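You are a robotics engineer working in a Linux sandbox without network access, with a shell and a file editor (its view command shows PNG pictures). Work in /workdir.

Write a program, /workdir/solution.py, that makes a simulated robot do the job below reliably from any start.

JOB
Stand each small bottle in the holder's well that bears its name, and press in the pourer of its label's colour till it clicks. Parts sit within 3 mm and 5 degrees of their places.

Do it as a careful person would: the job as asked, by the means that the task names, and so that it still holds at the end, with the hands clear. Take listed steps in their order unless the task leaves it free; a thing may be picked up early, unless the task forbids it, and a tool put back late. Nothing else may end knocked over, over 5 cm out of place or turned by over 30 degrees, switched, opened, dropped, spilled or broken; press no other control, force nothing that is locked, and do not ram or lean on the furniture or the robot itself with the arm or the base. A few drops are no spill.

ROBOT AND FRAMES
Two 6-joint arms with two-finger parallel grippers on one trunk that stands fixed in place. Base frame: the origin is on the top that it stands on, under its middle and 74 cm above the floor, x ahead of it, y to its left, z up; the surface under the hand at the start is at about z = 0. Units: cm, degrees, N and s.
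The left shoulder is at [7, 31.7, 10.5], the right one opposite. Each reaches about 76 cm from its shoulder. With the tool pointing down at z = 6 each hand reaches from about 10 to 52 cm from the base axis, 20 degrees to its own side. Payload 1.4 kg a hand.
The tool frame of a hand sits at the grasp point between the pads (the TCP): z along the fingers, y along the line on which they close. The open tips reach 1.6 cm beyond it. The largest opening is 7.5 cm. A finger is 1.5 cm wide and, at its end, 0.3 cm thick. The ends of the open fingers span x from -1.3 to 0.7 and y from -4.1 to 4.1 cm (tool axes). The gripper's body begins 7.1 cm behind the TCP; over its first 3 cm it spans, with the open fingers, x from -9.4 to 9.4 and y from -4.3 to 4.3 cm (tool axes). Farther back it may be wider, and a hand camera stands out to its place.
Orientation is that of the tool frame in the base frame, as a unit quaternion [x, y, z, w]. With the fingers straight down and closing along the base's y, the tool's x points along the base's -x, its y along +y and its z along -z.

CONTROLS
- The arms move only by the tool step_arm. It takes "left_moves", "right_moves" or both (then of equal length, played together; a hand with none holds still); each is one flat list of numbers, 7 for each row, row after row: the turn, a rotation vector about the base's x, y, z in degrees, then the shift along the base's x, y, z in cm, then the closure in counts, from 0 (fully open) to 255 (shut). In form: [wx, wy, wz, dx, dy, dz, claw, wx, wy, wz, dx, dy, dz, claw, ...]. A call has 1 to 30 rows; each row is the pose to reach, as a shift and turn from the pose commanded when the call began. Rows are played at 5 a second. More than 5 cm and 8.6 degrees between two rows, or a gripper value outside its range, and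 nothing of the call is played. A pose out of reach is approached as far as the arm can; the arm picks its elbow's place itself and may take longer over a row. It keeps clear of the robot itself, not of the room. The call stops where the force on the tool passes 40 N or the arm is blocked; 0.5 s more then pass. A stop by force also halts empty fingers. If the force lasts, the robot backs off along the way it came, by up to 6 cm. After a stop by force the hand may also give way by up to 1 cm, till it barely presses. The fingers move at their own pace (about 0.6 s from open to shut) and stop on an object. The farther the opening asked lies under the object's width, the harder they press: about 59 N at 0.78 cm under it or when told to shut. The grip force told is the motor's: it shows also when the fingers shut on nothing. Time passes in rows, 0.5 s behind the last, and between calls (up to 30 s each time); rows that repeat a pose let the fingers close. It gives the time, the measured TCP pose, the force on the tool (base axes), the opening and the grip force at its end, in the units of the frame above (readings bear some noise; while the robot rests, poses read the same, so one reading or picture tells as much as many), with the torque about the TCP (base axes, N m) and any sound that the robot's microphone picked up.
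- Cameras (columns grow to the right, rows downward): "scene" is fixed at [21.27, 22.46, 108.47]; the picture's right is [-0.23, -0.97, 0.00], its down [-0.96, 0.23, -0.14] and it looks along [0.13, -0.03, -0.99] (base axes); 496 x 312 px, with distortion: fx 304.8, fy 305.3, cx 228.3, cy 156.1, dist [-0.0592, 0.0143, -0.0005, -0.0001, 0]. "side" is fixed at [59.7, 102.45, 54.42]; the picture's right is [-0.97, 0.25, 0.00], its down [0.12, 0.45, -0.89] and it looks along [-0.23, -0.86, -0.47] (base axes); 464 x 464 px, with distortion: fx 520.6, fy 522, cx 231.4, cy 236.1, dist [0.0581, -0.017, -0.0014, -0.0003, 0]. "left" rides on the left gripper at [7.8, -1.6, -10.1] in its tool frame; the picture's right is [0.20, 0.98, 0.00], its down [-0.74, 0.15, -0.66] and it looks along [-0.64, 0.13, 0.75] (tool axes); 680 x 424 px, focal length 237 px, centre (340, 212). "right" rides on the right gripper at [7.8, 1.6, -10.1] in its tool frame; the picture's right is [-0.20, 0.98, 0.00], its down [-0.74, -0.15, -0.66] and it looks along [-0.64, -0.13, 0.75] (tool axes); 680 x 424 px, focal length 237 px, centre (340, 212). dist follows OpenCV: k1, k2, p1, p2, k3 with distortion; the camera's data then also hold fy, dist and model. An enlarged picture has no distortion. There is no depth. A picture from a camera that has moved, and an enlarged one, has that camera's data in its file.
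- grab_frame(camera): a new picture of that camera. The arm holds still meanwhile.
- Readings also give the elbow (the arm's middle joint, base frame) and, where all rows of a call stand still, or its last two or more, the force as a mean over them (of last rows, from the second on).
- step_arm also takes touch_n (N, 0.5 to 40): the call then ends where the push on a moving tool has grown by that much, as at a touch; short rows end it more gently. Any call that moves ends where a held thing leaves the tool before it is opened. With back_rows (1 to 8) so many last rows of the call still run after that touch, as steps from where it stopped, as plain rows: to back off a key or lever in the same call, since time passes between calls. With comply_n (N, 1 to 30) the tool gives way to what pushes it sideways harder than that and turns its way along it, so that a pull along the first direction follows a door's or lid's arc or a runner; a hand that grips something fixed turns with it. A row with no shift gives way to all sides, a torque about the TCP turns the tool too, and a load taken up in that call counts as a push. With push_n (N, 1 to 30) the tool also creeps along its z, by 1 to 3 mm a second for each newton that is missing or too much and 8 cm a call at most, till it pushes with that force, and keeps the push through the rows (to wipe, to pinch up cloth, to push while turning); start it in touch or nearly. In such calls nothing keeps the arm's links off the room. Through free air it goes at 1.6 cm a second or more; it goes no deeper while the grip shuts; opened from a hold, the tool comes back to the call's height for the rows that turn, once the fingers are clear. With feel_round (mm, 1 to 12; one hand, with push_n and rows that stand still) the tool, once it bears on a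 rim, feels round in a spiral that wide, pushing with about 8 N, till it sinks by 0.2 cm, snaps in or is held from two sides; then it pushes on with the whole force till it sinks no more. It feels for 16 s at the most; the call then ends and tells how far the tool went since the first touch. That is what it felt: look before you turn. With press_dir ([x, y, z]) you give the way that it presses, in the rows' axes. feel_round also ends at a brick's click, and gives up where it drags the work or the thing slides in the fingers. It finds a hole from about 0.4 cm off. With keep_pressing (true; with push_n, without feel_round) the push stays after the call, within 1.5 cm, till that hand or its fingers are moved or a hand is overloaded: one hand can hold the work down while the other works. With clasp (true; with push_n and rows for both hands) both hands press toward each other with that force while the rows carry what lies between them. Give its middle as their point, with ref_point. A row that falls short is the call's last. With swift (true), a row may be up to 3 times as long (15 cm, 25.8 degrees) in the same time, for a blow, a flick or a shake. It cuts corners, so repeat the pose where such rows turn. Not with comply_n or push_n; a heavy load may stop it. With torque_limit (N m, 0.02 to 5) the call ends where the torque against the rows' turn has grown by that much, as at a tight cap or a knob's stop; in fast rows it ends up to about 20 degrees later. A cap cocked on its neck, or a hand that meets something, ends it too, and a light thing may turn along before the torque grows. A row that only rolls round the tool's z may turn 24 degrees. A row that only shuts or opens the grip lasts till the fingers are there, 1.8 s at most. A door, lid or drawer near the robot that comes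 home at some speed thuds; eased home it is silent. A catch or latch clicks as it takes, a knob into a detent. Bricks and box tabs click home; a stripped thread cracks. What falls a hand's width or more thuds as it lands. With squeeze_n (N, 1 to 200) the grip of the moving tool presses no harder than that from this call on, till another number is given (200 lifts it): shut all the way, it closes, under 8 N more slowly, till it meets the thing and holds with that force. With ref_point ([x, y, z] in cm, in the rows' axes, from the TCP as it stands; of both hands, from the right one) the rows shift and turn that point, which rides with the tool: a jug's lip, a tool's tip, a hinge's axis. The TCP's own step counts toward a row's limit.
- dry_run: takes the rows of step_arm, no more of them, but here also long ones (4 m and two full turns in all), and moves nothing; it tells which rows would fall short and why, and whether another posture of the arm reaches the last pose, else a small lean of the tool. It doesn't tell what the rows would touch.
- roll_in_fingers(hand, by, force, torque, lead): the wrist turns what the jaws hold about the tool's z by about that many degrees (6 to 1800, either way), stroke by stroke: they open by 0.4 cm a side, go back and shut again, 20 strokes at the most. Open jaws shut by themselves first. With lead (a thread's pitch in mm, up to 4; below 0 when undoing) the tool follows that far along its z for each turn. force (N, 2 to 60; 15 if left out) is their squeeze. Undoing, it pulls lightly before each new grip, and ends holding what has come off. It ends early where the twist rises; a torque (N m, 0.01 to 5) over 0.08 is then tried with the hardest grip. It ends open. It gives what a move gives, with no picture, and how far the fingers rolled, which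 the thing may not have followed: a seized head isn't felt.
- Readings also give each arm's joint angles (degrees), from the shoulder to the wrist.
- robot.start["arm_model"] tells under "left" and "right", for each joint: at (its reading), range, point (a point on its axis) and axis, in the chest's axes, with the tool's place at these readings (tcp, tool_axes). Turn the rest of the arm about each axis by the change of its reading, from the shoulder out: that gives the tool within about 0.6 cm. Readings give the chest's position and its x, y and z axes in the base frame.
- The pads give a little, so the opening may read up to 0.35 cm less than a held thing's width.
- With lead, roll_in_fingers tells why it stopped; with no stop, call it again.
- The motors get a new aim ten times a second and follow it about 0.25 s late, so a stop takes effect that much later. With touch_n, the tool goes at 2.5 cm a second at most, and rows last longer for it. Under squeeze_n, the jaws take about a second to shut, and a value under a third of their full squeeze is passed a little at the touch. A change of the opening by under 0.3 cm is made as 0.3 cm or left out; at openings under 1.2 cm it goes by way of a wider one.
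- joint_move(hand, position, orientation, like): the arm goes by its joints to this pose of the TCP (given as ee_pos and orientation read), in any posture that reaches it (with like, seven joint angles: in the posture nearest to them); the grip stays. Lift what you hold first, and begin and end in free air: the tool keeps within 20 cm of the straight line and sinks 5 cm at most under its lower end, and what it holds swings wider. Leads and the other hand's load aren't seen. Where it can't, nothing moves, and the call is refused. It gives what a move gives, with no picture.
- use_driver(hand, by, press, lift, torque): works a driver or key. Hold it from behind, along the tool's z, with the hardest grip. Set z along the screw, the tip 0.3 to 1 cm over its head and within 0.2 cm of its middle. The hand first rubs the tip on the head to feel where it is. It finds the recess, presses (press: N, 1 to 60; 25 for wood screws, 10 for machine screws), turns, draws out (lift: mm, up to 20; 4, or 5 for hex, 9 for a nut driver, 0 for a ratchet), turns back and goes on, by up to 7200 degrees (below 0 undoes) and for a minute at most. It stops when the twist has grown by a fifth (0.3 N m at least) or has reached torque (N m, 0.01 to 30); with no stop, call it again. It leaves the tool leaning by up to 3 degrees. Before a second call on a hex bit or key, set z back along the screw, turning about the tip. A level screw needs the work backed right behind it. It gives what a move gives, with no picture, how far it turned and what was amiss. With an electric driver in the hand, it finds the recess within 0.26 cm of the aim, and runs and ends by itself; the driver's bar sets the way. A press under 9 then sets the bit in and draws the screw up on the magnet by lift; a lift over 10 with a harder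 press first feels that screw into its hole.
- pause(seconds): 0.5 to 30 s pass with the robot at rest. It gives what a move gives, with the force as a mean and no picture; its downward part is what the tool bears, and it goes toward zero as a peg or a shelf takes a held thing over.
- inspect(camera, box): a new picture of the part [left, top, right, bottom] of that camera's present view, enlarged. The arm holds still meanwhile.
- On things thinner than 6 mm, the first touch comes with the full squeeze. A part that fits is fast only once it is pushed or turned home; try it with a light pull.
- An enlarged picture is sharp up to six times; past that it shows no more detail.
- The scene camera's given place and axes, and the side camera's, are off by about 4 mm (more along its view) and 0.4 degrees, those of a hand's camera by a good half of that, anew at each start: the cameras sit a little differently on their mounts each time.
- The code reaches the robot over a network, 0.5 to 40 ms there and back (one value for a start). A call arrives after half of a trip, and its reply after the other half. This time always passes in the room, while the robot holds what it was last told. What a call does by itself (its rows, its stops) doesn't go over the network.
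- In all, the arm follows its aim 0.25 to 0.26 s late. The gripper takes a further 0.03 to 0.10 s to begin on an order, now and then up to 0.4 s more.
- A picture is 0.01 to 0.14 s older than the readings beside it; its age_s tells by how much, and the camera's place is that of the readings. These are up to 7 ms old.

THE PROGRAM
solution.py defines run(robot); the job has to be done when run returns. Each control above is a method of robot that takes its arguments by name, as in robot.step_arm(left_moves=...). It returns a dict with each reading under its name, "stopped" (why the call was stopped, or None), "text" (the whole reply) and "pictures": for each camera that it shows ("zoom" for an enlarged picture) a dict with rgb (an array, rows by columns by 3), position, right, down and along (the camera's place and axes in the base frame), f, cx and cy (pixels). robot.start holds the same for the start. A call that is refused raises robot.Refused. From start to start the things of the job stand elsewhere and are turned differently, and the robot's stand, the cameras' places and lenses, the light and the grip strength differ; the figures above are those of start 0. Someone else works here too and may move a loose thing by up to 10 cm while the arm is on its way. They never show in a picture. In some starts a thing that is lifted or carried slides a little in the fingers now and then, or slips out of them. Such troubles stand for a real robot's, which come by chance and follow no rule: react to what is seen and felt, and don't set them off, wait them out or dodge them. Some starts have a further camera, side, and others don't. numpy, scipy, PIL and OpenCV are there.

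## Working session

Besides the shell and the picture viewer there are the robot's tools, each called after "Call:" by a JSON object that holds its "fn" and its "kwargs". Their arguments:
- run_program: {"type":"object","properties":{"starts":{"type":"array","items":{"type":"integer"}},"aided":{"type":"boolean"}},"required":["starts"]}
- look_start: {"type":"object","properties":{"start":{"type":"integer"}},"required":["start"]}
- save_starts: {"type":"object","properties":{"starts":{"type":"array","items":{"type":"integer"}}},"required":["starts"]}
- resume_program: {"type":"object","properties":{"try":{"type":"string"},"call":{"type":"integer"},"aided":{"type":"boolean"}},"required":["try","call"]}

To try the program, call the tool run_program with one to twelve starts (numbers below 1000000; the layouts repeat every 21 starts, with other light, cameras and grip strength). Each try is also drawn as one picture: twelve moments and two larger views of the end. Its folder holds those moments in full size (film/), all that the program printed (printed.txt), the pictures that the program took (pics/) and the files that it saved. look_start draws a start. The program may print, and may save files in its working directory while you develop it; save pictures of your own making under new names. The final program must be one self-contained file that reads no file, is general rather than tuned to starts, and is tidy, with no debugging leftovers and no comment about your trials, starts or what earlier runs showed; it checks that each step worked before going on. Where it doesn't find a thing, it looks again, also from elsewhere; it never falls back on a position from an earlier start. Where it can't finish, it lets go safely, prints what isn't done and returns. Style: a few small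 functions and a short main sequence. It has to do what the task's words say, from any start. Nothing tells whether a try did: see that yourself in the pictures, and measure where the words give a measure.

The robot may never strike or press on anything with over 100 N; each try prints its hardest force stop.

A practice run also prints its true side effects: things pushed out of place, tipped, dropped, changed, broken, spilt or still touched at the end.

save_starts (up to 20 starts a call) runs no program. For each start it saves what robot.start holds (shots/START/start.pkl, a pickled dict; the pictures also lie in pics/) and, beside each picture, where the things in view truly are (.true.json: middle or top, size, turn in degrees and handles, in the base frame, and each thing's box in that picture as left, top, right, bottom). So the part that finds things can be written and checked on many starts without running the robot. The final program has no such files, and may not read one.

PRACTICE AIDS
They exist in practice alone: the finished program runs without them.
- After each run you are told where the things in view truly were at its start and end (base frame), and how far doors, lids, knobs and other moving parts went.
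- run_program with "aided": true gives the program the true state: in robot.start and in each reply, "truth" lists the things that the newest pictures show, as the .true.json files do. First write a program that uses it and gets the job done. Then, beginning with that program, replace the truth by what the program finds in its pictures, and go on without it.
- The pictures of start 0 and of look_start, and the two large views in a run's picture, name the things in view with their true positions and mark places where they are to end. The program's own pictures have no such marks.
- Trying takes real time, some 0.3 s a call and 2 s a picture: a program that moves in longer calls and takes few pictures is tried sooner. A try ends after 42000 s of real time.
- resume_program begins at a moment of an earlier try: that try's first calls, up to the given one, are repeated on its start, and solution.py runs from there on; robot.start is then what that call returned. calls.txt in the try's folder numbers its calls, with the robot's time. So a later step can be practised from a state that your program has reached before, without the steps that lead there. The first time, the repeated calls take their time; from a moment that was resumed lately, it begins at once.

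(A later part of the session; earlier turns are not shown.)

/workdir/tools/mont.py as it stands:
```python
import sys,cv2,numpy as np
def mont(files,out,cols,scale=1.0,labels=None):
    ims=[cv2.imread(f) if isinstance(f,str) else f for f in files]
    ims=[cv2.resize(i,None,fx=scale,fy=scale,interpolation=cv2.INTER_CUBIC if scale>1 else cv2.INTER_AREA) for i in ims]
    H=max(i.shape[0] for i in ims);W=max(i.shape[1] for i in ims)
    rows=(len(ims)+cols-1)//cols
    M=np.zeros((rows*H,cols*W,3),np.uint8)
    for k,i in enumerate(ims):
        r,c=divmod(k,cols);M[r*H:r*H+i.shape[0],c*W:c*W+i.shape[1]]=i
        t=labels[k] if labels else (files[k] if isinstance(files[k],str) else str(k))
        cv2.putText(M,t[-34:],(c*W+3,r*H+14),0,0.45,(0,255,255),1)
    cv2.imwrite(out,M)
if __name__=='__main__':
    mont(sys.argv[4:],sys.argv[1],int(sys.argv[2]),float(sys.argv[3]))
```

```bash
cd /workdir; cat src/e_looking.py src/f_bench.py
```

```text
# ---------------------------------------------------------------- looking

def box_round(view, point, radius):
    """The box in a whole picture that holds a ball, moved in from the picture's borders."""
    local = apply(inv(view.pose), point)
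    half = np.clip(radius * view.f[0] * norm(local) / local[2] ** 2 / view.size[1], 1 / 12, 0.49) * view.size
    middle = np.clip(view.pixels(local), half, view.size - half)
    return [int(b) for b in (*(middle - half), *(middle + half))]


def hand_views(arm, *balls):
    """The hand camera's whole picture, and an enlarged one of each ball (point, radius)."""
    views = [View(arm.robot.grab_frame(camera=arm.hand)["pictures"][arm.hand])]
    views[0].pose = arm.tool() @ arm.lens
    for point, radius in balls:
        box = box_round(views[0], point, radius)
        views.append(View(arm.robot.inspect(camera=arm.hand, box=box)["pictures"]["zoom"]))
        views[-1].pose = views[0].pose
    return views


def look(arm, views, spreads, hand_spread, reach, last=0.1):
    """Correct the hand's pose, and those of things, by the hand camera's views.

    spreads tells for each thing how far it may be off (None: not at all); for the load, in the tool's axes.
    Gives the shares of each thing's outlines that were seen, and the covariance of the hand's pose.
    """
    things, tool = list(spreads), arm.tool()
    loose = [thing for thing in things if spreads[thing] is not None]

    def changed(x):
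        changes = dict(zip(loose, x[6:].reshape(-1, 6)))
        return {thing: moved(thing, changes[thing]) if thing in changes else thing.pose for thing in things}

    def arrange(x):
        hand = nudged(tool, x[:6])
        return [hand @ arm.lens] * len(views), [hand @ T if t is arm.load else T for t, T in changed(x).items()]

    spread = np.concatenate([np.repeat(hand_spread, 3)] + [spreads[thing] for thing in loose])
    x, covariance, shares = fit_outlines(views, things, arrange, spread, narrowing(reach, last))
    for thing, T in changed(x).items():
        thing.pose = T
    arm.drift = arm.drift @ inv(tool) @ nudged(tool, x[:6])
    for view in views:
        view.pose = arm.tool() @ arm.lens
    return dict(zip(things, shares)), covariance[:6, :6]


def leaning(place, heading, lean, roll=0, sideways=0):
    """A tool pose whose fingers point down, swung toward a heading by lean."""
    return (pose(place, heading * UP) @ pose(turn=(0, -lean, 0)) @ pose(turn=(sideways, 0, 0))
            @ pose(turn=roll * UP) @ pose(turn=(0, 180, 0)))


def lookout(arm, heading, reach=16, height=24, lean=24, roll=0, sideways=0):
    """Joint angles that hold the hand above everything on the table."""
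    place = apply(pose([*arm.base[:2, 3], 0], heading * UP), (reach, 0, height))
    return arm.solve(leaning(place, heading, lean, roll, sideways))


def read_names(views, place):
    """The names on a holder, well by well. A name has the same colour there as on its bottle's label."""
    spots = apply(place, [cuboid(x + np.arange(-3, 4), np.arange(-6, -3, 0.5), [HOLDER_TOP]) for x in WELLS])
    tints = {colour: sum(view.tint(spots, colour) for view in views).mean(1) for colour in COLOURS}
    return max(itertools.permutations(COLOURS), key=lambda order: np.trace([tints[colour] for colour in order]))


def find_holder(views):
    ribs = (-16.5, -8.5, 0, 8.5, 16.5)
    probes = [(x, y, HOLDER_TOP, "warm", 1) for x in ribs for y in (-2, 0.5, 3)]
    probes += [(x, y, HOLDER_TOP, "warm", -1.1) for x in ribs for y in (-8, 6)]
    probes += [(x, 0, HOLDER_TOP, "warm", -1) for x in WELLS]
    probes += [(x + dx, -4.65, HOLDER_TOP, colour, 0.3) for x in WELLS for colour in COLOURS for dx in (-3, 0, 3)]
    place = scan(views, probes, range(-180, 1, 3))
    return Thing("holder", place, read_names(views, place))


def find_leaflet(views, holder):
    heights = [(15.1 * share, 26.5 * share) for share in (0.06, 0.3, 0.6)]
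    probes = [(x, y, z, "paper", 1) for x in (-19.5, -10, 0, 10, 19.5) for y, z in heights]
    probes += [(x, y, z, "paper", -1.5) for x in (-22.5, 22.5) for y, z in heights]
    probes += [(x, -1.5, 0, "paper", -2) for x in (-19.5, -10, 0, 10, 19.5)]
    facing = np.degrees(np.arctan2(holder.pose[1, 0], holder.pose[0, 0]))
    leaflet = Thing("leaflet", scan(views, probes, facing + np.arange(-45, 46, 3)))
    locate(views, leaflet, (2, 2, 0.3, 0.3, 0.3, 4), 2, 0.4)
    return leaflet


def fit_errors(arm, views, sightings):
    """Fit the camera's place on the hand to the fingers in its views, and the arm's errors to its sightings."""
    lens = arm.lens
    x = fit_outlines(views, [Thing("fingers", pose())], lambda x: ([nudged(lens, x)] * len(views), [pose()]),
                     [0.25] * 6, narrowing(0.7, 0.12))[0]
    arm.lens, arm.drift = nudged(lens, x * [1, 1, 1, 0, 0, 0]), np.eye(4)
    spread = np.repeat([2.5, 2.5, 0.8, 0.12, 0.3], 3)

    def misses(x):
        arm.errors = x * spread
        return np.concatenate([x] + [firmness @ gap(arm.tool(q), view.pose @ inv(arm.lens))
                                     for q, view, firmness in sightings])

    arm.errors = least_squares(misses, np.zeros(15), loss="soft_l1", f_scale=3).x * spread


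def calibrate(arm, holder, things):
    """Look at the holder from several postures, for its names and the arm's errors; gives the views that showed it."""
    middle = holder.pose[:3, 3]
    heading, reach = heading_of(arm, middle), norm((middle - arm.base[:3, 3])[:2])
    views, sightings, names = [], [], np.zeros(len(WELLS))
    for turn, nearer, lean, roll, sideways in ((0, 12, 24, 0, 0), (20, 4, 25, -80, 0), (15, 8, 30, -30, -30),
                                               (0, 14, 50, 0, 0), (-15, 8, 30, 30, 30), (-20, 4, 25, 80, 0)):
        goal = lookout(arm, heading + turn, max(reach - nearer, 18), 22, lean, roll, sideways)
        if arm.clearance(goal[None], things, FULL_OPENING)[0] > 1.5:
            travel(arm, goal, things)
            views += hand_views(arm)
            look(arm, views[-1:], {holder: None}, (1.5, 4), 3, 0.5)
            holder.colour = read_names(views, holder.pose)
            shares, covariance = look(arm, views[-1:], {holder: None}, (1.5, 4), 0.6, 0.2)
            if shares[holder].sum() > 5:
                firmness = np.linalg.cholesky(inv(covariance + np.diag(np.repeat([0.05, 0.15], 3) ** 2))).T
                sightings.append((arm.q, views[-1], firmness))
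                names = np.maximum(names, shares[holder][0, ::3])
            fit_errors(arm, views, sightings)
    if len(sightings) < 3 or (names > 0.4).sum() < 3:
        raise Setback("the hand camera does not show the holder with its names")
    return [view for _, view, _ in sightings]


TOUR = ((40, 22, 24, -80), (30, 22, 24, 0), (0, 22, 24, -40), (-30, 22, 24, 0),  # turn, reach, lean and roll
        (-60, 34, 15, 105), (-50, 22, 24, 105), (-20, 22, 24, 80), (10, 28, 24, 80))


class Bench:
    """The arm that does the work, and what is known of the things round it."""

    def __init__(self, robot):
        self.robot, self.overview = robot, View(robot.start["pictures"]["scene"])
        self.arm = self.holder = None
        self.fixed, self.loose, self.views, self.scene_error = [Thing("pole", pose())], {}, [], 0
        self.tries, self.misses = Counter(), Counter()  # of steps, and of grips
        self.patience = 20  # the setbacks that may yet come

    def around(self, *but):
        """All that is in the way."""
        return [t for t in (TABLE, *self.fixed, *self.loose.values()) if t not in but and t is not self.arm.load]

    def well(self, colour):
        """The pose of a bottle that stands in the well with its name."""
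        return self.holder.pose @ pose((WELLS[self.holder.colour.index(colour)], 0, WELL_FLOOR))

    def full_wells(self):
        """The bottles that are yet to stand in the wells, as they will."""
        return [Thing("bottle", self.well(c), c) for c in COLOURS if not self.placed(self.loose.get(("bottle", c)))]

    def in_well(self, thing, colours=COLOURS):
        return any(norm((thing.middle() - self.well(colour)[:3, 3])[:2]) < WELL_RADIUS for colour in colours)

    def placed(self, thing):
        """Whether a bottle stands in its well, or a pourer's cork is in its bottle."""
        if thing is None or thing is self.arm.load or thing.kind == "block":
            return False
        home = self.well(thing.colour) @ (SEAT if thing.kind == "pourer" else pose())
        x, y, z = (thing.pose - home)[:3, 3]
        return np.hypot(x, y) < 1 and abs(z) < 1.7 and tilt(thing.pose) < 25

    def clicked(self, pourer):
        return any(norm((spot - self.well(pourer.colour)[:3, 3])[:2]) < 4 for spot in self.arm.clicks)

    def from_above(self, point, radius):
        view = View(self.robot.inspect(camera="scene", box=box_round(self.overview, point, radius))["pictures"]["zoom"])
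        view.pose = raised(view.pose, -self.scene_error)
        return view

    def seek_holder(self, arm=None):
        """Seek the holder from above, or from an arm's hand; tells whether it was found."""
        if arm:
            views = hand_views(arm)
            self.holder = find_holder(views)
            look(arm, views, {self.holder: (9, 9, 0.01, 0.01, 0.01, 9)}, (0.7, 3), 2, 0.3)
        else:
            self.overview = View(self.robot.grab_frame(camera="scene")["pictures"]["scene"])
            self.holder = find_holder([self.overview])
            views = [self.from_above(apply(self.holder.pose, (x, -1, 3)), 9) for x in (-8, 8)]
        locate(views, self.holder, (2, 2, 1, 0.01, 0.01, 4), 1.5, 0.3)
        self.holder.colour = read_names(views, self.holder.pose)
        shares = locate(views, self.holder, (2, 2, 1, 0.01, 0.01, 4), 0.3, 0.12).max(0)
        return (shares[::3] > 0.4).sum() >= 2 and shares.sum() > (6.5 if arm else 4)

    def prepare(self):
        """Swing the arms aside, find the holder, learn the errors of the nearer arm and find the leaflet."""
        arms = [Arm(self.robot, hand) for hand in ("left", "right")]
        for arm in arms:
            here = arm.tool()[:3, 3]
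            arm.glide(arm.tool(lookout(arm, heading_of(arm, here), norm((here - arm.base[:3, 3])[:2]), lean=28)), 3)
        for aside, seeker in ((45, None), (90, None), *itertools.product((0, -25, 25, -50), arms)):
            for arm in arms:
                travel(arm, lookout(arm, -arm.side * (aside if seeker in (None, arm) else 45)), [CROWD, *self.fixed])
            if self.seek_holder(seeker):
                break
        else:
            raise Setback("the holder was not found")
        holder = self.holder
        self.scene_error, holder.pose[2, 3] = 0 if seeker else holder.pose[2, 3], 0
        self.arm, idle = sorted(arms, key=lambda arm: norm((arm.base - holder.pose)[:2, 3]))
        if seeker is idle:
            travel(idle, lookout(idle, -idle.side * 45), [CROWD, *self.fixed])
        self.fixed += [holder, Thing("arm", pose([*idle.base[:2, 3], 0], idle.q[0] * UP))]
        views = calibrate(self.arm, holder, [CROWD, *self.around()])
        self.fixed.append(find_leaflet([self.overview, *views], holder))

    def tour(self, shift, farther):
        """Views of the whole work area: from the hand all round, and from above while the arm is aside."""
        arm, things, views = self.arm, [CROWD, *self.around()], []
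        heading = heading_of(arm, self.holder.pose[:3, 3]) + arm.side * shift
        for turn, reach, lean, roll in TOUR:
            goals = np.array([lookout(arm, heading + arm.side * share * turn, reach + more, 24, lean, arm.side * roll)
                              for share in (1, 0.8, 0.6) for more in (farther, farther - 5, farther + 5, 0)])
            free = arm.clearance(goals, things, FULL_OPENING) > 2
            if free.any():
                travel(arm, goals[free.argmax()], things)
                views += hand_views(arm)
                look(arm, views[-1:], {self.holder: None}, (0.2, 0.4), 0.8, 0.25)
                arm.drift = np.eye(4)
            if turn in (40, -60):
                opposite = pose([*arm.base[:2, 3], 0], (heading - 31 * arm.side * np.sign(turn)) * UP)
                views += [self.from_above(apply(opposite, (r, 0, 0)), 19) for r in (22, 48)]
        return views

    def survey(self, doubted=None):
        """Find all things anew that are not known to be in place; look again from elsewhere while one is missing."""
        self.views, places = [], GRID[norm(GRID - self.arm.base[:3, 3], axis=-1) < 80]
        kept = {key: thing for key, thing in self.loose.items() if thing is not doubted and self.placed(thing)}
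        for shift, farther in ((0, 0), (15, 17), (-15, 10), (-45, 10), (40, 10)):
            self.views += self.tour(shift, farther)
            self.loose = {}
            for kind, colour in [("block", None), *itertools.product(("bottle", "pourer"), COLOURS)]:
                thing, sureness = kept.get((kind, colour)), np.inf
                if not thing:
                    thing, sureness = SPOTTERS[kind](self.views, colour, places, self.around(TABLE))
                if sureness > 1:
                    self.loose[kind, colour] = thing
            if len(self.loose) == 9:
                break
```

```bash
cd /workdir; cat src/d_seeing.py; ls runs/052_start199 runs/052_start187; tail -5 runs/052_start199/calls.txt
```

```text
# ---------------------------------------------------------------- seeing

HUES = {  # hue, its tolerance, and the saturations between which the shade comes in
    "blue": (221, 25, 0.2, 0.4), "green": (115, 38, 0.15, 0.35), "red": (358, 9, 0.35, 0.55),
    "orange": (23, 7, 0.42, 0.68), "wood": (37, 11, 0.15, 0.3)}
GRAZING = np.sin(np.radians(22))  # a face that is seen at less than this mirrors the room


def likeness(rgb, shade):
    """How well each pixel shows a shade, from 0 to 1."""
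    (red, green, blue), (h, s, v) = cv2.split(rgb), cv2.split(cv2.cvtColor(rgb, cv2.COLOR_RGB2HSV))
    if shade == "dark":
        return ramp(v, 0.55, 0.15) * ramp(s * v, 0.12, 0.05)
    if shade == "warm":
        return 2 * np.minimum(red, green) - blue
    if shade == "slate":
        return ramp((red - blue) / (red + blue + 0.15), 0.14, 0.02) * ramp(v, 0.65, 0.42) * ramp(s * v, 0.2, 0.12)
    if shade == "paper":
        return ramp(v, 0.4, 0.75) * ramp(s, 0.4, 0.25)
    hue, width, pale, full = HUES[shade]
    like = ramp(np.abs((h - hue + 180) % 360 - 180), width + 7, width) * ramp(s, pale, full) * ramp(v, 0.04, 0.1)
    return like * np.minimum(1.6 * v, 1 + v / 2) if shade == "wood" else like


class View:
    """A picture with its camera."""

    def __init__(self, picture):
        self.rgb = picture["rgb"].astype(np.float32) / 255
        self.size = np.array(self.rgb.shape[1::-1])
        axes = np.array([picture["right"], picture["down"], picture["along"]]).T
        self.pose = pose(picture["position"], Rotation.from_matrix(axes).as_matrix())
        self.f = np.array([picture["f"], picture.get("fy", picture["f"])])
        self.centre = np.array([picture["cx"], picture["cy"]]) - 0.5
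        self.bend = picture.get("dist", (0, 0))
        self.blurred, self.clear = {}, np.ones(self.rgb.shape[:2], np.uint8)

    def pixels(self, local):
        """Pixels of points that are given in the camera's frame."""
        xy = local[..., :2] / np.maximum(local[..., 2:], 0.01)
        r2 = np.minimum((xy ** 2).sum(-1, keepdims=True), 2)
        return self.centre + self.f * xy * (1 + self.bend[0] * r2 + self.bend[1] * r2 ** 2)

    def project(self, points):
        return self.pixels(apply(inv(self.pose), points))

    def cover(self, corners):
        """Leave out what a convex part hides."""
        cv2.fillConvexPoly(self.clear, cv2.convexHull(np.int32(self.project(corners))), 0)

    def holds(self, uv, margin=0):
        within = np.clip(uv, margin, self.size - 1 - margin)
        return (within == uv).all(-1) & (self.clear[np.int32(within[..., 1]), np.int32(within[..., 0])] > 0)

    def sample(self, uv, blur):
        if blur not in self.blurred:
            self.blurred[blur] = cv2.GaussianBlur(self.rgb, (0, 0), blur)
        return cv2.remap(self.blurred[blur], uv.astype(np.float32), None, cv2.INTER_LINEAR,
                         borderMode=cv2.BORDER_REPLICATE)

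    def tint(self, points, shade):
        uv = self.project(points)
        return likeness(self.sample(uv, 1.0), shade) * self.holds(uv)


def borders(corners, uv, form):
    """The two ends of each piece of a patch's outline, and a pixel on its inner side."""
    if form in ("solid", "hole"):
        a = cv2.convexHull(uv.astype(np.float32), returnPoints=False).ravel()
        return a, np.roll(a, -1), (uv[a] + np.sign((form == "solid") - 0.5) * (uv.mean(0) - uv[a]))
    rings = np.arange(len(corners)).reshape(2, -1)
    middles, pieces = corners[rings].mean(1), []
    facets = (corners[rings[0]] + corners[np.roll(rings[0], -1)]) / 2
    front = ((facets - middles[0]) * facets).sum(1) < 0
    for end, other in ((0, 1), (1, 0)):
        if form == "drum" and unit(middles[other] - middles[end]) @ unit(middles[end]) > GRAZING:
            shown, inside = ~front, uv[rings[end]].mean(0) + 0 * uv[rings[end]]
        else:
            shown, inside = front, uv[rings[other]]
        pieces.append((rings[end, shown], np.roll(rings[end], -1)[shown], inside[shown]))
    sides = front != np.roll(front, 1)
    pieces.append((*rings[:, sides], uv.mean(0) + 0 * uv[rings[0, sides]]))
    return map(np.concatenate, zip(*pieces))


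def find_edges(view, corners, reach, shade, form, roughness):
    """Seek a patch's edge within reach cm of its outline; corners are in the camera's frame.

    Gives a function from the corners to the edge's misses, and a weight for each miss.
    """
    uv = view.pixels(corners)
    if corners[:, 2].min() < 1 or (uv.max(0) < 0).any() or (uv.min(0) > view.size).any():
        return None
    a, b, inside = borders(corners, uv, form)
    lengths = norm(uv[b] - uv[a], axis=1) + 1e-6
    marks = np.arange(2, lengths.sum(), max(4, lengths.sum() / 120))
    k = np.searchsorted(np.cumsum(lengths), marks)
    back = ((np.cumsum(lengths)[k] - marks) / lengths[k])[:, None]
    spots = uv[a[k]] * back + uv[b[k]] * (1 - back)
    k, back, spots = (values[view.holds(spots, 4)] for values in (k, back, spots))
    if not len(k):
        return None
    a, b = a[k], b[k]
    outward = unit(uv[b] - uv[a])[:, ::-1] * [1, -1]
    outward *= np.sign((outward * (uv[a] - inside[k])).sum(1, keepdims=True))
    span = reach * view.f[0] / corners[:, 2].mean()
    step = max(1, round(span / 10))
    half = max(2, int(span / step))
    across = spots[:, None] + step * np.arange(-half - 3, half + 4)[:, None] * outward[:, None]
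    rgb, shown = view.sample(across, 0.7 * step), view.holds(across)
    like = likeness(rgb, shade)
    contrast = norm(rgb[:, 4:-2] - rgb[:, 2:-4], axis=2) / (norm(rgb[:, 3:-3], axis=2) + 0.15)
    score = contrast * np.clip((like[:, :-6] + like[:, 1:-5] - like[:, 5:-1] - like[:, 6:]) / 2, 0, 1)
    score *= shown[:, 1:-5] & shown[:, 5:-1]
    best = np.clip((score * np.exp(-0.7 * np.linspace(-1, 1, 2 * half + 1) ** 2)).argmax(1), 1, 2 * half - 1)
    low, peak, high = (contrast[range(len(best)), best + i] for i in (-1, 0, 1))
    shift = best - half + np.clip((high - low) / np.maximum(4 * peak - 2 * low - 2 * high, 1e-6), -1, 1)
    found, scatter = (spots * outward).sum(1) + step * shift, max(0.6, span / 6, span * roughness / reach)

    def misses(moved):
        uv = view.pixels(moved)
        return (((uv[a] * back + uv[b] * (1 - back)) * outward).sum(1) - found) / scatter

    return misses, ramp(score[range(len(best)), best], 0.01, 0.05)


def fit_outlines(views, things, arrange, spread, reaches):
    """Fit unknowns x, expected within spread of zero, to the things' outlines in the views.

    arrange(x) gives the cameras' poses and the things' poses. Returns x, its covariance and, for each view
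    and thing, the share of each patch's outline that was seen where it belongs.
    """
    spread = np.array(spread, float)
    patches = [outlines(thing) for thing in things]
    keys = [(v, t, p) for v in range(len(views)) for t in range(len(things)) for p in range(len(patches[t]))]

    def corners(x, wanted):
        cameras, poses = arrange(x)
        seen_from = [[inv(C) @ T for T in poses] for C in cameras]
        return [apply(seen_from[v][t], patches[t][p].corners) for v, t, p in wanted]

    x, firmness = np.zeros(len(spread)), np.diag(spread ** -2)
    shares = [np.zeros((len(views), len(p))) for p in patches]
    for reach in reaches:
        edges = {(v, t, p): find_edges(views[v], c, reach, *patches[t][p][1:])
                 for (v, t, p), c in zip(keys, corners(x, keys))}
        edges = {key: edge for key, edge in edges.items() if edge}
        if not edges:
            return x, inv(firmness), shares
        tried = np.array([np.concatenate([misses(c) for (misses, _), c in zip(edges.values(), corners(x + d, edges))])
                          for d in np.r_[np.zeros((1, len(x))), 1e-3 * np.eye(len(x))]])
        miss, slope = tried[0], (tried[1:] - tried[0]).T / 1e-3
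        trust, step = np.concatenate([weight for _, weight in edges.values()]), np.zeros(len(x))
        for width in (6, 4, 3, 2, 1.5, 1.5):
            weight = 0.25 * trust / (1 + ((miss + slope @ step) / width) ** 2) ** 2
            firmness = slope.T @ (slope * weight[:, None]) + np.diag(spread ** -2)
            step = -np.linalg.solve(firmness, slope.T @ (weight * miss) + x / spread ** 2)
        x = x + step
    hits = np.split(trust * (np.abs(miss + slope @ step) < 2.5), np.cumsum([len(w) for _, w in edges.values()]))
    for (v, t, p), hit in zip(edges, hits):
        shares[t][v, p] = hit.sum() / max(len(hit), 12)
    return x, inv(firmness), shares


def narrowing(reach, last):
    return np.r_[reach, np.geomspace(reach, last, 6), last]


def locate(views, thing, spread, reach, last=0.15):
    """Fit one thing's pose, with the cameras where they are; gives the shares of its outlines seen."""
    x, _, shares = fit_outlines(views, [thing], lambda x: ([v.pose for v in views], [moved(thing, x)]),
                                spread, narrowing(reach, last))
    thing.pose = moved(thing, x)
    return shares[0]


GRID = np.stack(np.meshgrid(np.arange(-20, 100.0), np.arange(-90, 90.0), [0.0], indexing="ij"), -1)[:, :, 0]


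def scan(views, probes, yaws):
    """The pose on the table at which probes (x, y, z, shade, weight) score best."""
    maps = {(z, shade): sum(view.tint(GRID + z * UP, shade) for view in views)
            for z, shade in {probe[2:4] for probe in probes}}
    best = (-np.inf, None)
    for yaw in yaws:
        turn = pose(turn=yaw * UP)
        score = sum(weight * np.roll(maps[z, shade], -np.rint(apply(turn, (x, y, 0))[:2]).astype(int), (0, 1))
                    for x, y, z, shade, weight in probes)
        if score.max() > best[0]:
            best = (score.max(), pose(GRID.reshape(-1, 3)[score.argmax()]) @ turn)
    return best[1]


def match(views, corners, shade, poses, lid=None):
    """For each pose, how well the views show a patch's shade inside its outline, but for a lid, and not round it."""
    ways, score = ring(1, 0, corners=12)[:, :2], np.zeros(len(poses))
    for view in views:
        seen = inv(view.pose) @ poses
        middle = apply(seen, [corners.mean(0)])[:, 0]
        shown = np.flatnonzero(view.holds(view.pixels(middle)) & (middle[:, 2] > 5))
        if len(shown):
            uv = view.pixels(apply(seen[shown], corners))
            rim = np.take_along_axis(uv, (ways @ uv.transpose(0, 2, 1)).argmax(2)[..., None], 1)
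            inner = np.hstack([rim + share * (uv.mean(1, keepdims=True) - rim) for share in (0.15, 0.35, 0.6)])
            outer = rim + ways * 0.5 * view.f[0] / middle[shown, 2, None, None]
            bare = np.ones(inner.shape[:2])
            if lid is not None:
                bare = (inner @ ways.T > (view.pixels(apply(seen[shown], lid)) @ ways.T).max(1)[:, None]).any(2)
            inside = likeness(view.sample(inner, 0.7), shade) * view.holds(inner)
            inside = (inside * bare).sum(1) / np.maximum(bare.sum(1), 12)
            score[shown] += np.maximum(inside - likeness(view.sample(outer, 0.7), shade).mean(1), 0) ** 2
    return score


def spout_match(views, poses):
    """For each pose of a pourer, along how many cm of its spout the views show an edge on both sides."""
    score = 0
    for view in views:
        local = apply(inv(view.pose) @ poses, SPOUT)
        uv, scale = view.pixels(local), view.f[0] / np.maximum(local[..., 2:], 5)
        along, step, edges = np.gradient(uv, axis=1), max(1, round(0.12 * scale.mean())), []
        for across in (unit(along)[..., ::-1] * [side, -side] for side in (-1, 1)):
            inner, outer = (view.sample(uv + across * (SPOUT_RADII * scale + d), 0.7 * step) for d in (-step, step))
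            edges.append(ramp(norm(inner - outer, axis=-1) / (norm(inner + outer, axis=-1) / 2 + 0.15), 0, 0.15))
        score += ((np.min(edges, 0) - 0.4) * view.holds(uv) * norm(along / scale, axis=-1)).sum(1)
    return score


def shifted(T, shifts):
    poses = np.tile(T, (len(shifts), 1, 1))
    poses[:, :3, 3] += shifts
    return poses


def turn_spout(views, pourer):
    """Turn a pourer about its axis till its bent spout lies where these and earlier views show it."""
    poses = pourer.pose @ np.array([pose(turn=spin * UP) for spin in range(0, 360, 10)])
    votes = pourer.votes + spout_match(views, poses)
    best = np.where(apply(poses, SPOUT)[:, -1, 2] > 0.35, votes, -np.inf).argmax()
    pourer.pose, pourer.votes = poses[best], np.roll(votes, -best)


def likely_places(views, corners, shade, points, count, lid=None):
    """The few points, well apart, about which a patch is seen best."""
    if len(points):
        points = points[np.max([view.tint(points[None] + corners.mean(0), shade)[0] for view in views], 0) > 0.15]
    score = match(views, corners, shade, shifted(pose(), points), lid)
    while count and score.max(initial=0) > 0.05:
        best, count = points[score.argmax()], count - 1
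        score[norm(points - best, axis=1) < 3] = 0
        near = best + cuboid(*[np.linspace(-0.75, 0.75, 7)] * 2, [0])
        yield near[match(views, corners, shade, shifted(pose(), near), lid).argmax()]


def ball(radius):
    return radius * np.r_[ring(1, 0, corners=8), ring(0.7, 0.7, corners=8), ring(0.7, -0.7, corners=8)]


def room_at(points, others):
    return np.min([distance(other, points) for other in others], 0)


def bottle_poses(views, colour, places, others):
    """Likely poses of a bottle that stands, lies, or is propped on another thing; each with a spread and a weight."""
    label, neck = (patch.corners[::2] for patch in outlines(Thing("bottle", pose(), colour)))
    free, aloft = places[room_at(places + 3.3 * UP, others) > 1.9], np.vstack([places + z * UP for z in (4.5, 6, 7.5)])
    for place in likely_places(views, label, colour, free, 3, label[len(label) // 2:]):
        in_well = min(distance(other, place + UP * 2) for other in others if other.kind == "holder") < 2
        yield pose(place + in_well * WELL_FLOOR * UP), (1, 1, 0.01, 0.01, 0.01, 0.01), 1
    for points, leans, spread, weight in (
            (free + LYING["bottle"][2, 3] * UP, [90], (1, 1, 0.3, 3, 3, 6), 0.75),
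            (aloft[np.abs(room_at(aloft, others) - 3.5) < 1.5], range(0, 121, 15), (1, 1, 1, 6, 6, 6), 0.35)):
        for point in likely_places(views, ball(2.6), colour, points, 2):
            poses = np.array([pose(point, yaw * UP) @ pose(turn=(0, lean, 0)) @ pose(-label.mean(0))
                              for lean in leans for yaw in range(0, 360, 6)])
            best = (match(views, label, colour, poses) + match(views, neck, colour, poses)).argmax()
            yield poses[best], spread, weight


def spot_bottle(views, colour, places, others):
    """The bottle of this colour that the views show best at one of the places, and how sure that is."""
    found = [(None, 0)]
    for start, spread, weight in bottle_poses(views, colour, places, others):
        bottle = Thing("bottle", start, colour)
        shares = locate(views, bottle, spread, 1 + spread[2] / 2, 0.3)
        found.append((bottle, weight * (shares[:, 0] ** 2 + shares[:, 0] * shares[:, 1]).sum()))
    return max(found, key=lambda pair: pair[1])


def pourer_match(views, colour, poses):
    collar, cork = (patch.corners[::3] for patch in outlines(Thing("pourer", pose(), colour)))
    return match(views, collar, colour, poses) + match(views, cork, "dark", poses) + 0.1 * spout_match(views, poses)


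def spot_pourer(views, colour, places, others):
    """The same for a pourer, in any of the ways in which it can rest among the others."""
    found = [(None, 0)]
    collar = outlines(Thing("pourer", pose(), colour))[0].corners[::3]
    for height, lean in RESTS:
        points = places + height * UP
        room = room_at(points, others)
        points = points[(room > 0.3) & (room < (np.inf if height < 2 else 3))]
        for point in likely_places(views, ball(1.3), colour, points, 2):
            poses = np.array([pose(point, yaw * UP) @ pose(turn=(0, lean, 0)) @ pose(-COLLAR * UP, spin * UP)
                              for yaw in range(0, 360, 12 if lean else 360) for spin in range(0, 360, 60)])
            pourer = Thing("pourer", poses[pourer_match(views, colour, poses).argmax()], colour)
            shares = locate(views, pourer, (0.5, 0.5, 0.1, 1, 1, 6), 0.6, 0.2)
            turn_spout(views, pourer)
            filled = [match([view], collar, colour, pourer.pose[None])[0] for view in views]
            found.append((pourer, (shares[:, 0] ** 2 * (0.7 + 0.6 * shares[:, 1])) @ filled))
    return max(found, key=lambda pair: pair[1])


def spot_block(views, *_):
    """The same for the black block with its row of holes."""
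    probes = [(x, y, BLOCK_TOP, "slate", 1) for x in (-9, -5, 0, 5, 9) for y in (-2, 0, 2)]
    probes += [(x, y, BLOCK_TOP, "slate", -1) for x in (-9, -5, 0, 5, 9) for y in (-4, 4)]
    probes += [(x, y, BLOCK_TOP, "slate", -1) for x in (-11.5, 11.5) for y in (-1, 1)]
    block = Thing("block", scan(views, probes, range(0, 180, 4)))
    return block, (locate(views, block, (2, 2, 0.01, 0.01, 0.01, 8), 1.5, 0.3)[:, 0] ** 2).sum()


SPOTTERS = {"bottle": spot_bottle, "pourer": spot_pourer, "block": spot_block}


runs/052_start187:
calls.txt
film
film.png
pics
printed.txt
solution.py

runs/052_start199:
calls.txt
film
film.png
pics
printed.txt
solution.py
94 178.7 s inspect
95 182.2 s step_arm
96 184.8 s step_arm
97 184.8 s grab_frame
98 184.8 s inspect
```

```bash
cd /workdir; cat tools/build.sh; cat exp/dev.py exp/trace.py; cat exp/fresh.py; ps aux --sort=-rss | head -8; cat /sys/fs/cgroup/memory.max /sys/fs/cgroup/memory.peak /sys/fs/cgroup/memory.events 2>/dev/null; ls runs/052_start199/pics | tail -8
```

```text
#!/bin/bash
# build.sh [extra files...]  -> solution.py
cd /workdir; cat src/*.py "$@" > solution.py; python3 -m py_compile solution.py && wc -l solution.py
# ---- dev helpers
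import time, pickle, os
np.set_printoptions(precision=2,suppress=True,linewidth=170)
NAMES=dict(zip(('spiced','peach','basil','cacao'),COLOURS))
COUNT=[0]
def overlay(view,things,arm=None,k=1):
    im=cv2.resize((view.rgb[...,::-1]**.75*255).astype(np.uint8),None,fx=k,fy=k)
    for t in things:
        T=arm.tool()@t.pose if arm is not None and t is arm.load else t.pose
        for X,_,form,_ in outlines(t):
            L=apply(inv(view.pose)@T,X)
            if L[:,2].min()<1: continue
            h=view.pixels(L);A,B,_=borders(L,h,form);h=(h+.5)*k-.5
            for a,b in zip(h[A],h[B]):
                if np.abs(a).max()<5000 and np.abs(b).max()<5000:
                    for u in np.arange(0,1,6/max(norm(b-a),6)): cv2.circle(im,tuple(np.rint(a+u*(b-a)).astype(int)),0,(0,255,255),-1)
    return im
def dump(tag,views,things,arm=None):
    for i,v in enumerate(views):
        cv2.imwrite(f'd{COUNT[0]:03d}_{tag}_{i}.jpg',overlay(v,things,arm))
    COUNT[0]+=1
def true_things(reply):
    out={}
    for t in reply['truth']:
        n=t['name'].split()
        if n[-1]=='bottle': out['bottle',NAMES[n[0]]]=t
        elif n[-1]=='pourer': out['pourer',n[0]]=t
        else: out[n[-1],None]=t
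    return out
def tell(arm,tag):
    r=arm.reply
    extra={k:v for k,v in r.items() if not k.startswith(('left_','right_','chest')) and k not in('text','pictures','truth','t','stopped') and 'allow' not in k}
    print(f'{tag:14s} t={r["t"]} tool',arm.tool()[:3,3],'aim-q',arm.aim-arm.q,'F',arm.force,'open',arm.opening,extra or '')
class Counting:
    def __init__(s,r): s.r=r;s.n=0;s.pics=0;s.truth=None;s.seen=[];s.start=r.start;s.Refused=r.Refused;s.log=[]
    def __getattr__(s,k):
        f=getattr(s.r,k)
        def g(**kw):
            s.n+=1;s.pics+=k in('grab_frame','inspect');rep=f(**kw)
            if 'truth' in rep: s.truth=rep['truth'];s.seen=list({t['name']:t for t in s.seen+rep['truth']}.values())
            return rep
        return g
def save(bench,tag):
    r=bench.robot;bench.robot=bench.arm.robot=None;o=bench.overview;bench.overview=freeze([o])[0];rep=bench.arm.reply;bench.arm.reply={k:v for k,v in rep.items() if k!='pictures'}
    plain=lambda t:(t.kind,t.pose,t.colour)
    d=dict(arm={k:v for k,v in bench.arm.__dict__.items() if k!='load'},load=bench.arm.load and (bench.arm.load.kind,bench.arm.load.colour),fixed=[plain(t) for t in bench.fixed],loose={k:plain(t) for k,t in bench.loose.items()},
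       rest={k:v for k,v in bench.__dict__.items() if k not in('arm','fixed','loose','holder','top','views','tries')})
    pickle.dump(d,open(f'state{r.n}.pkl','wb'));bench.robot=bench.arm.robot=r;bench.overview=o
    globals().get('log',print)('saved',r.n,tag)
def restore(robot,f):
    d=pickle.load(open(f,'rb')) if isinstance(f,str) else pickle.loads(f);b=Bench.__new__(Bench);b.__dict__.update(d['rest']);b.robot=robot;b.views=[];b.__dict__.setdefault('misses',Counter());b.tries=Counter();b.__dict__.setdefault('patience',20)
    v=View.__new__(View);v.__dict__.update(b.overview);v.rgb=v.rgb.astype(np.float32)/255;v.clear=np.ones(v.rgb.shape[:2],np.uint8);b.overview=v
    b.arm=Arm.__new__(Arm);b.arm.__dict__.update(d['arm']);b.arm.robot=robot
    if robot is None: b.arm.admits=lambda tool:True
    b.fixed=[Thing(*t) for t in d['fixed']];b.holder=[t for t in b.fixed if t.kind=='holder'][0];b.loose={k:Thing(*t) for k,t in d['loose'].items()};b.arm.load=d['load'] and b.loose[d['load']]
    return b
def freeze(views):
    return [dict(v.__dict__,rgb=(v.rgb*255+.5).astype(np.uint8),blurred={},clear=None) for v in views]
LOG=open('log.txt','w');LOOKS=open('looks.pkl','wb')
def log(*a): print(*a,file=LOG,flush=True)
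_look=look
def look(arm,views,spreads,*a,**k):
    import sys;fr=sys._getframe(1);bench=fr.f_locals.get('bench')
    if len(views)>1:
        pickle.dump(dict(id=COUNT[0],by=fr.f_code.co_name,pics=arm.robot.pics,tool=arm.tool(),lens=arm.lens,q=arm.q,opening=arm.opening,views=[{k:v for k,v in w.__dict__.items() if k not in('rgb','blurred','clear')} for w in views],
           things=[(t.kind,t.pose,t.colour,spreads[t],t is arm.load) for t in spreads],args=a,truth=arm.robot.truth),LOOKS);LOOKS.flush()
    d0=arm.tool();p0={t:t.pose for t in spreads};sh,cov=_look(arm,views,spreads,*a,**k)
    log(f' look d{COUNT[0]:03d} hand',gap(d0,arm.tool()),*[f'| {t.kind[0]}{t.colour[0] if t.kind in("bottle","pourer") else ""} {sh[t].max(0)[:3] if t.kind!="holder" else sh[t].sum().round(1)} {gap(p0[t],t.pose) if spreads[t] is not None and spreads[t][3]>.15 else ""}' for t in spreads])
    if len(views)>1: dump('look',views[-1:],list(spreads),arm)
    else: COUNT[0]+=1
    return sh,cov
_play=Arm.play
def play(arm,aims,**k):
    try: _play(arm,aims,**k)
    finally:
        r=arm.reply;extra={k:v for k,v in r.items() if not k.startswith(('left_','right_','chest')) and k not in('text','pictures','truth','t') and v and 'allow' not in k}
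        log(f'{arm.robot.n} t={r["t"]} n{len(aims)} held',arm.held()[:3,3],'aim-q',arm.aim-arm.q,'F',arm.force,'op',arm.opening,extra or '')
Arm.play=play
def traced(f,keep=False):
    def g(*a,**k):
        t=time.time();log('>>',f.__name__,*[x for x in a if isinstance(x,Thing)])
        if keep: save(a[0],f.__name__)
        try: r=f(*a,**k)
        except Setback as e: log('!!',f.__name__,e);raise
        log('<<',f.__name__,f'{time.time()-t:.1f}s',r if np.isscalar(r) else (r.width,r.cost) if isinstance(r,Grip) else '');return r
    g.__name__=f.__name__
    return g
for n_ in ('reach_for','take','bring','line_up','lower','feed','let_go','calibrate'): globals()[n_]=traced(globals()[n_])
for n_ in ('set_aside','turn_round','stand','insert','press','back_out'): globals()[n_]=traced(globals()[n_],True)
_tour=Bench.tour
def tour(b,*a):
    vs=_tour(b,*a)
    pickle.dump(dict(id=COUNT[0],by='tour',pics=b.robot.pics,views=[{k:v for k,v in w.__dict__.items() if k not in('rgb','blurred','clear')} for w in vs],fixed=[(t.kind,t.pose,t.colour) for t in b.fixed],base=b.arm.base,truth=b.robot.seen),LOOKS);LOOKS.flush();b.robot.seen=[]
    return vs
Bench.tour=tour
_survey=Bench.survey
def survey(b,*a):
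    t=time.time();_survey(b,*a);log(f'== survey {time.time()-t:.0f}s',*[f'| {x} {x.middle().round(1)} {tilt(x.pose):.0f}' for x in b.loose.values()])
Bench.survey=survey
_run=run
def run(robot):
    t=time.time();robot=Counting(robot)
    try:
        if 'STATE' in globals():
            b=restore(robot,STATE);robot.n=RESUME;globals().get('resumed',work)(b)
        else: _run(robot)
    except Exception as e:
        import traceback;log(traceback.format_exc());print('CRASH',repr(e))
    finally: log(f'== end {time.time()-t:.0f}s {robot.n} calls')
# dev only: begin anew from a resumed moment
_run0=_run
def _run(robot):
    s0=pickle.load(open('/workdir/shots/%d/start.pkl'%FRESH,'rb'))
    r=robot.pause(seconds=0.5)
    for h in ('left','right'):
        try: r=robot.joint_move(hand=h,position=r[h+'_ee_pos'],orientation=r[h+'_orientation'])
        except robot.Refused as e: log('refused',e)
    r=robot.step_arm(right_moves=[0]*7*3,left_moves=[0]*7*3)
    st=dict(s0);st.update(r);st['pictures']={c:robot.grab_frame(camera=c)['pictures'][c] for c in ('scene','left','right')}
    robot.start=st
    if globals().get('ONLY_SURVEY'):
        b=Bench(robot);b.prepare();b.survey();save(b,'end')
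    else: _run0(robot)
USER       PID %CPU %MEM    VSZ   RSS TTY      STAT START   TIME COMMAND
root         1  0.5  0.3  67508 14824 ?        S<Ll Dec29   7:00 /process_api --firecracker-init --addr 0.0.0.0:2024 --max-ws-buffer-size 32768 --block-local-connections --log-vsock-port 5002 --control-vsock-port 5001 --listen-vsock-port 2024 --tcp-readiness-only --auth-required
agent    12281  0.0  0.1   7112  4208 ?        R    07:28   0:00 ps aux --sort=-rss
agent      432  0.0  0.0   6020  3500 ?        Ss   Dec29   0:01 bash /dev/fd/3
agent    12275  0.0  0.0   6020  3244 ?        S    07:28   0:00 bash /dev/fd/3
agent    12282  0.0  0.0   7696  3212 ?        S    07:28   0:00 head -8
agent    12276  0.0  0.0   5760  2820 ?        S    07:28   0:00 bash /dev/fd/3
110_right.json
110_right.png
111_zoom.json
111_zoom.png
114_right.json
114_right.png
115_zoom.json
115_zoom.png
```

```bash
cd /workdir; cat > tools/memmon.sh <<'EOF'
#!/bin/bash
# logs the memory of my own processes every few seconds
while true; do echo "$(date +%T) $(free -m | awk '/Mem/{print $3}') | $(ps -eo rss,comm --sort=-rss | awk 'NR>1 && NR<9{printf "%d:%s ",$1/1024,$2}')"; sleep 4; done
EOF
chmod +x tools/memmon.sh; nohup tools/memmon.sh > v/mem.log 2>&1 &
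echo $! > v/mem.pid; python3 tools/mont.py v/m.jpg 2 1 runs/052_start199/pics/110_right.png runs/052_start199/pics/111_zoom.png runs/052_start199/pics/114_right.png runs/052_start199/pics/115_zoom.png
```

```text
(no output)
```

Call:
{"fn": "run_program", "kwargs": {"starts": [199]}}

```text
start 199: the program ran to its end; ended at 883 s after 615 calls; force stops 0; side effects: none; picture: runs/053_start199/film.png
truly, at the start (base frame, cm): spiced rum bottle middle [20.4, 13.8, 5.9], turned -57.0 degrees; peach syrup bottle middle [15.6, -20.8, 5.9], turned -127.0 degrees; basil syrup bottle middle [63.1, -20.7, 5.9], turned -149.0 degrees; cacao syrup bottle middle [54.0, -17.4, 5.9], turned -35.0 degrees; blue pourer middle [39.2, -16.1, 5.0], turned 89.0 degrees; orange pourer middle [32.7, 0.5, 1.5], turned -163.0 degrees; green pourer middle [25.8, -13.3, 1.5], turned 38.0 degrees; red pourer middle [43.7, -37.9, 1.5], turned 125.0 degrees; pourer block middle [27.6, -21.9, 1.4], turned -45.0 degrees; leaflet middle [58.5, 7.6, 13.3], turned -47.0 degrees
truly, at the end (base frame, cm): spiced rum bottle middle [27.4, -4.1, 6.9], turned -87.0 degrees; peach syrup bottle middle [33.4, -10.2, 6.9], turned -129.0 degrees; basil syrup bottle middle [39.4, -16.1, 6.9], turned -105.0 degrees; cacao syrup bottle middle [45.4, -22.1, 6.9], turned -72.0 degrees; blue pourer middle [27.4, -4.1, 14.8], turned 32.0 degrees; orange pourer middle [33.4, -10.1, 14.8], turned 56.0 degrees; green pourer middle [39.4, -16.0, 14.8], turned 26.0 degrees; red pourer middle [45.4, -22.0, 14.8], turned 111.0 degrees; pourer block middle [27.6, -21.9, 1.4], turned -45.0 degrees
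```

```bash
cd /workdir; awk 'NR%8==0' v/mem.log | head -60; cat runs/053_start199/printed.txt
```

```text
07:29:10 400 | 14:process_api 13:python3.13 4:memmon.sh 3:ps 3:awk 3:bash 2:memmon.sh 
07:29:42 591 | 207:python3.13 16:process_api 15:python3.13 13:python3.13 4:memmon.sh 4:sh 3:ps 
07:30:15 602 | 246:python3.13 15:process_api 15:python3.13 13:python3.13 4:memmon.sh 4:sh 3:ps 
07:30:47 691 | 329:python3.13 15:process_api 15:python3.13 13:python3.13 4:memmon.sh 4:sh 3:ps 
07:31:19 838 | 485:python3.13 15:process_api 15:python3.13 13:python3.13 4:memmon.sh 4:sh 3:ps 
07:31:51 896 | 539:python3.13 16:process_api 15:python3.13 13:python3.13 4:memmon.sh 4:sh 3:ps 
07:32:24 870 | 503:python3.13 15:python3.13 15:process_api 13:python3.13 4:memmon.sh 4:sh 3:ps 
07:32:56 869 | 503:python3.13 15:python3.13 15:process_api 13:python3.13 4:memmon.sh 4:sh 3:ps 
07:33:28 900 | 543:python3.13 16:process_api 15:python3.13 13:python3.13 4:memmon.sh 4:sh 3:ps 
07:34:00 860 | 503:python3.13 15:python3.13 15:process_api 13:python3.13 4:memmon.sh 4:sh 3:ps 
07:34:33 868 | 510:python3.13 15:python3.13 15:process_api 13:python3.13 4:memmon.sh 4:sh 3:ps 
07:35:05 870 | 510:python3.13 15:python3.13 15:process_api 13:python3.13 4:memmon.sh 4:sh 3:ps 
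07:35:37 866 | 510:python3.13 15:python3.13 15:process_api 13:python3.13 4:memmon.sh 4:sh 3:ps 
07:36:09 875 | 510:python3.13 15:python3.13 15:process_api 13:python3.13 4:memmon.sh 4:sh 3:ps 
07:36:41 873 | 510:python3.13 16:process_api 15:python3.13 13:python3.13 4:memmon.sh 4:sh 3:ps 
07:37:14 883 | 516:python3.13 15:python3.13 15:process_api 13:python3.13 4:memmon.sh 4:sh 3:ps 
07:37:46 879 | 516:python3.13 15:python3.13 15:process_api 13:python3.13 4:memmon.sh 4:sh 3:ps 
07:38:18 882 | 516:python3.13 15:python3.13 15:process_api 13:python3.13 4:memmon.sh 4:sh 3:ps 
07:38:50 879 | 516:python3.13 16:process_api 16:python3.13 13:python3.13 4:memmon.sh 4:sh 3:ps 
07:39:23 879 | 516:python3.13 16:python3.13 15:process_api 13:python3.13 4:memmon.sh 4:sh 3:ps 
07:39:55 884 | 523:python3.13 16:process_api 16:python3.13 13:python3.13 4:memmon.sh 4:sh 3:ps 
07:40:27 880 | 523:python3.13 16:python3.13 15:process_api 13:python3.13 4:memmon.sh 4:sh 3:ps 
07:40:59 880 | 523:python3.13 16:process_api 16:python3.13 13:python3.13 4:memmon.sh 4:sh 3:ps 
07:41:32 879 | 523:python3.13 16:python3.13 15:process_api 13:python3.13 4:memmon.sh 4:sh 3:ps 
07:42:04 880 | 523:python3.13 16:python3.13 15:process_api 13:python3.13 4:memmon.sh 4:sh 3:ps 
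07:42:36 880 | 523:python3.13 16:python3.13 15:process_api 13:python3.13 4:memmon.sh 4:sh 3:ps 
07:43:08 411 | 15:process_api 13:python3.13 4:memmon.sh 3:ps 3:awk 3:bash 2:memmon.sh 
```

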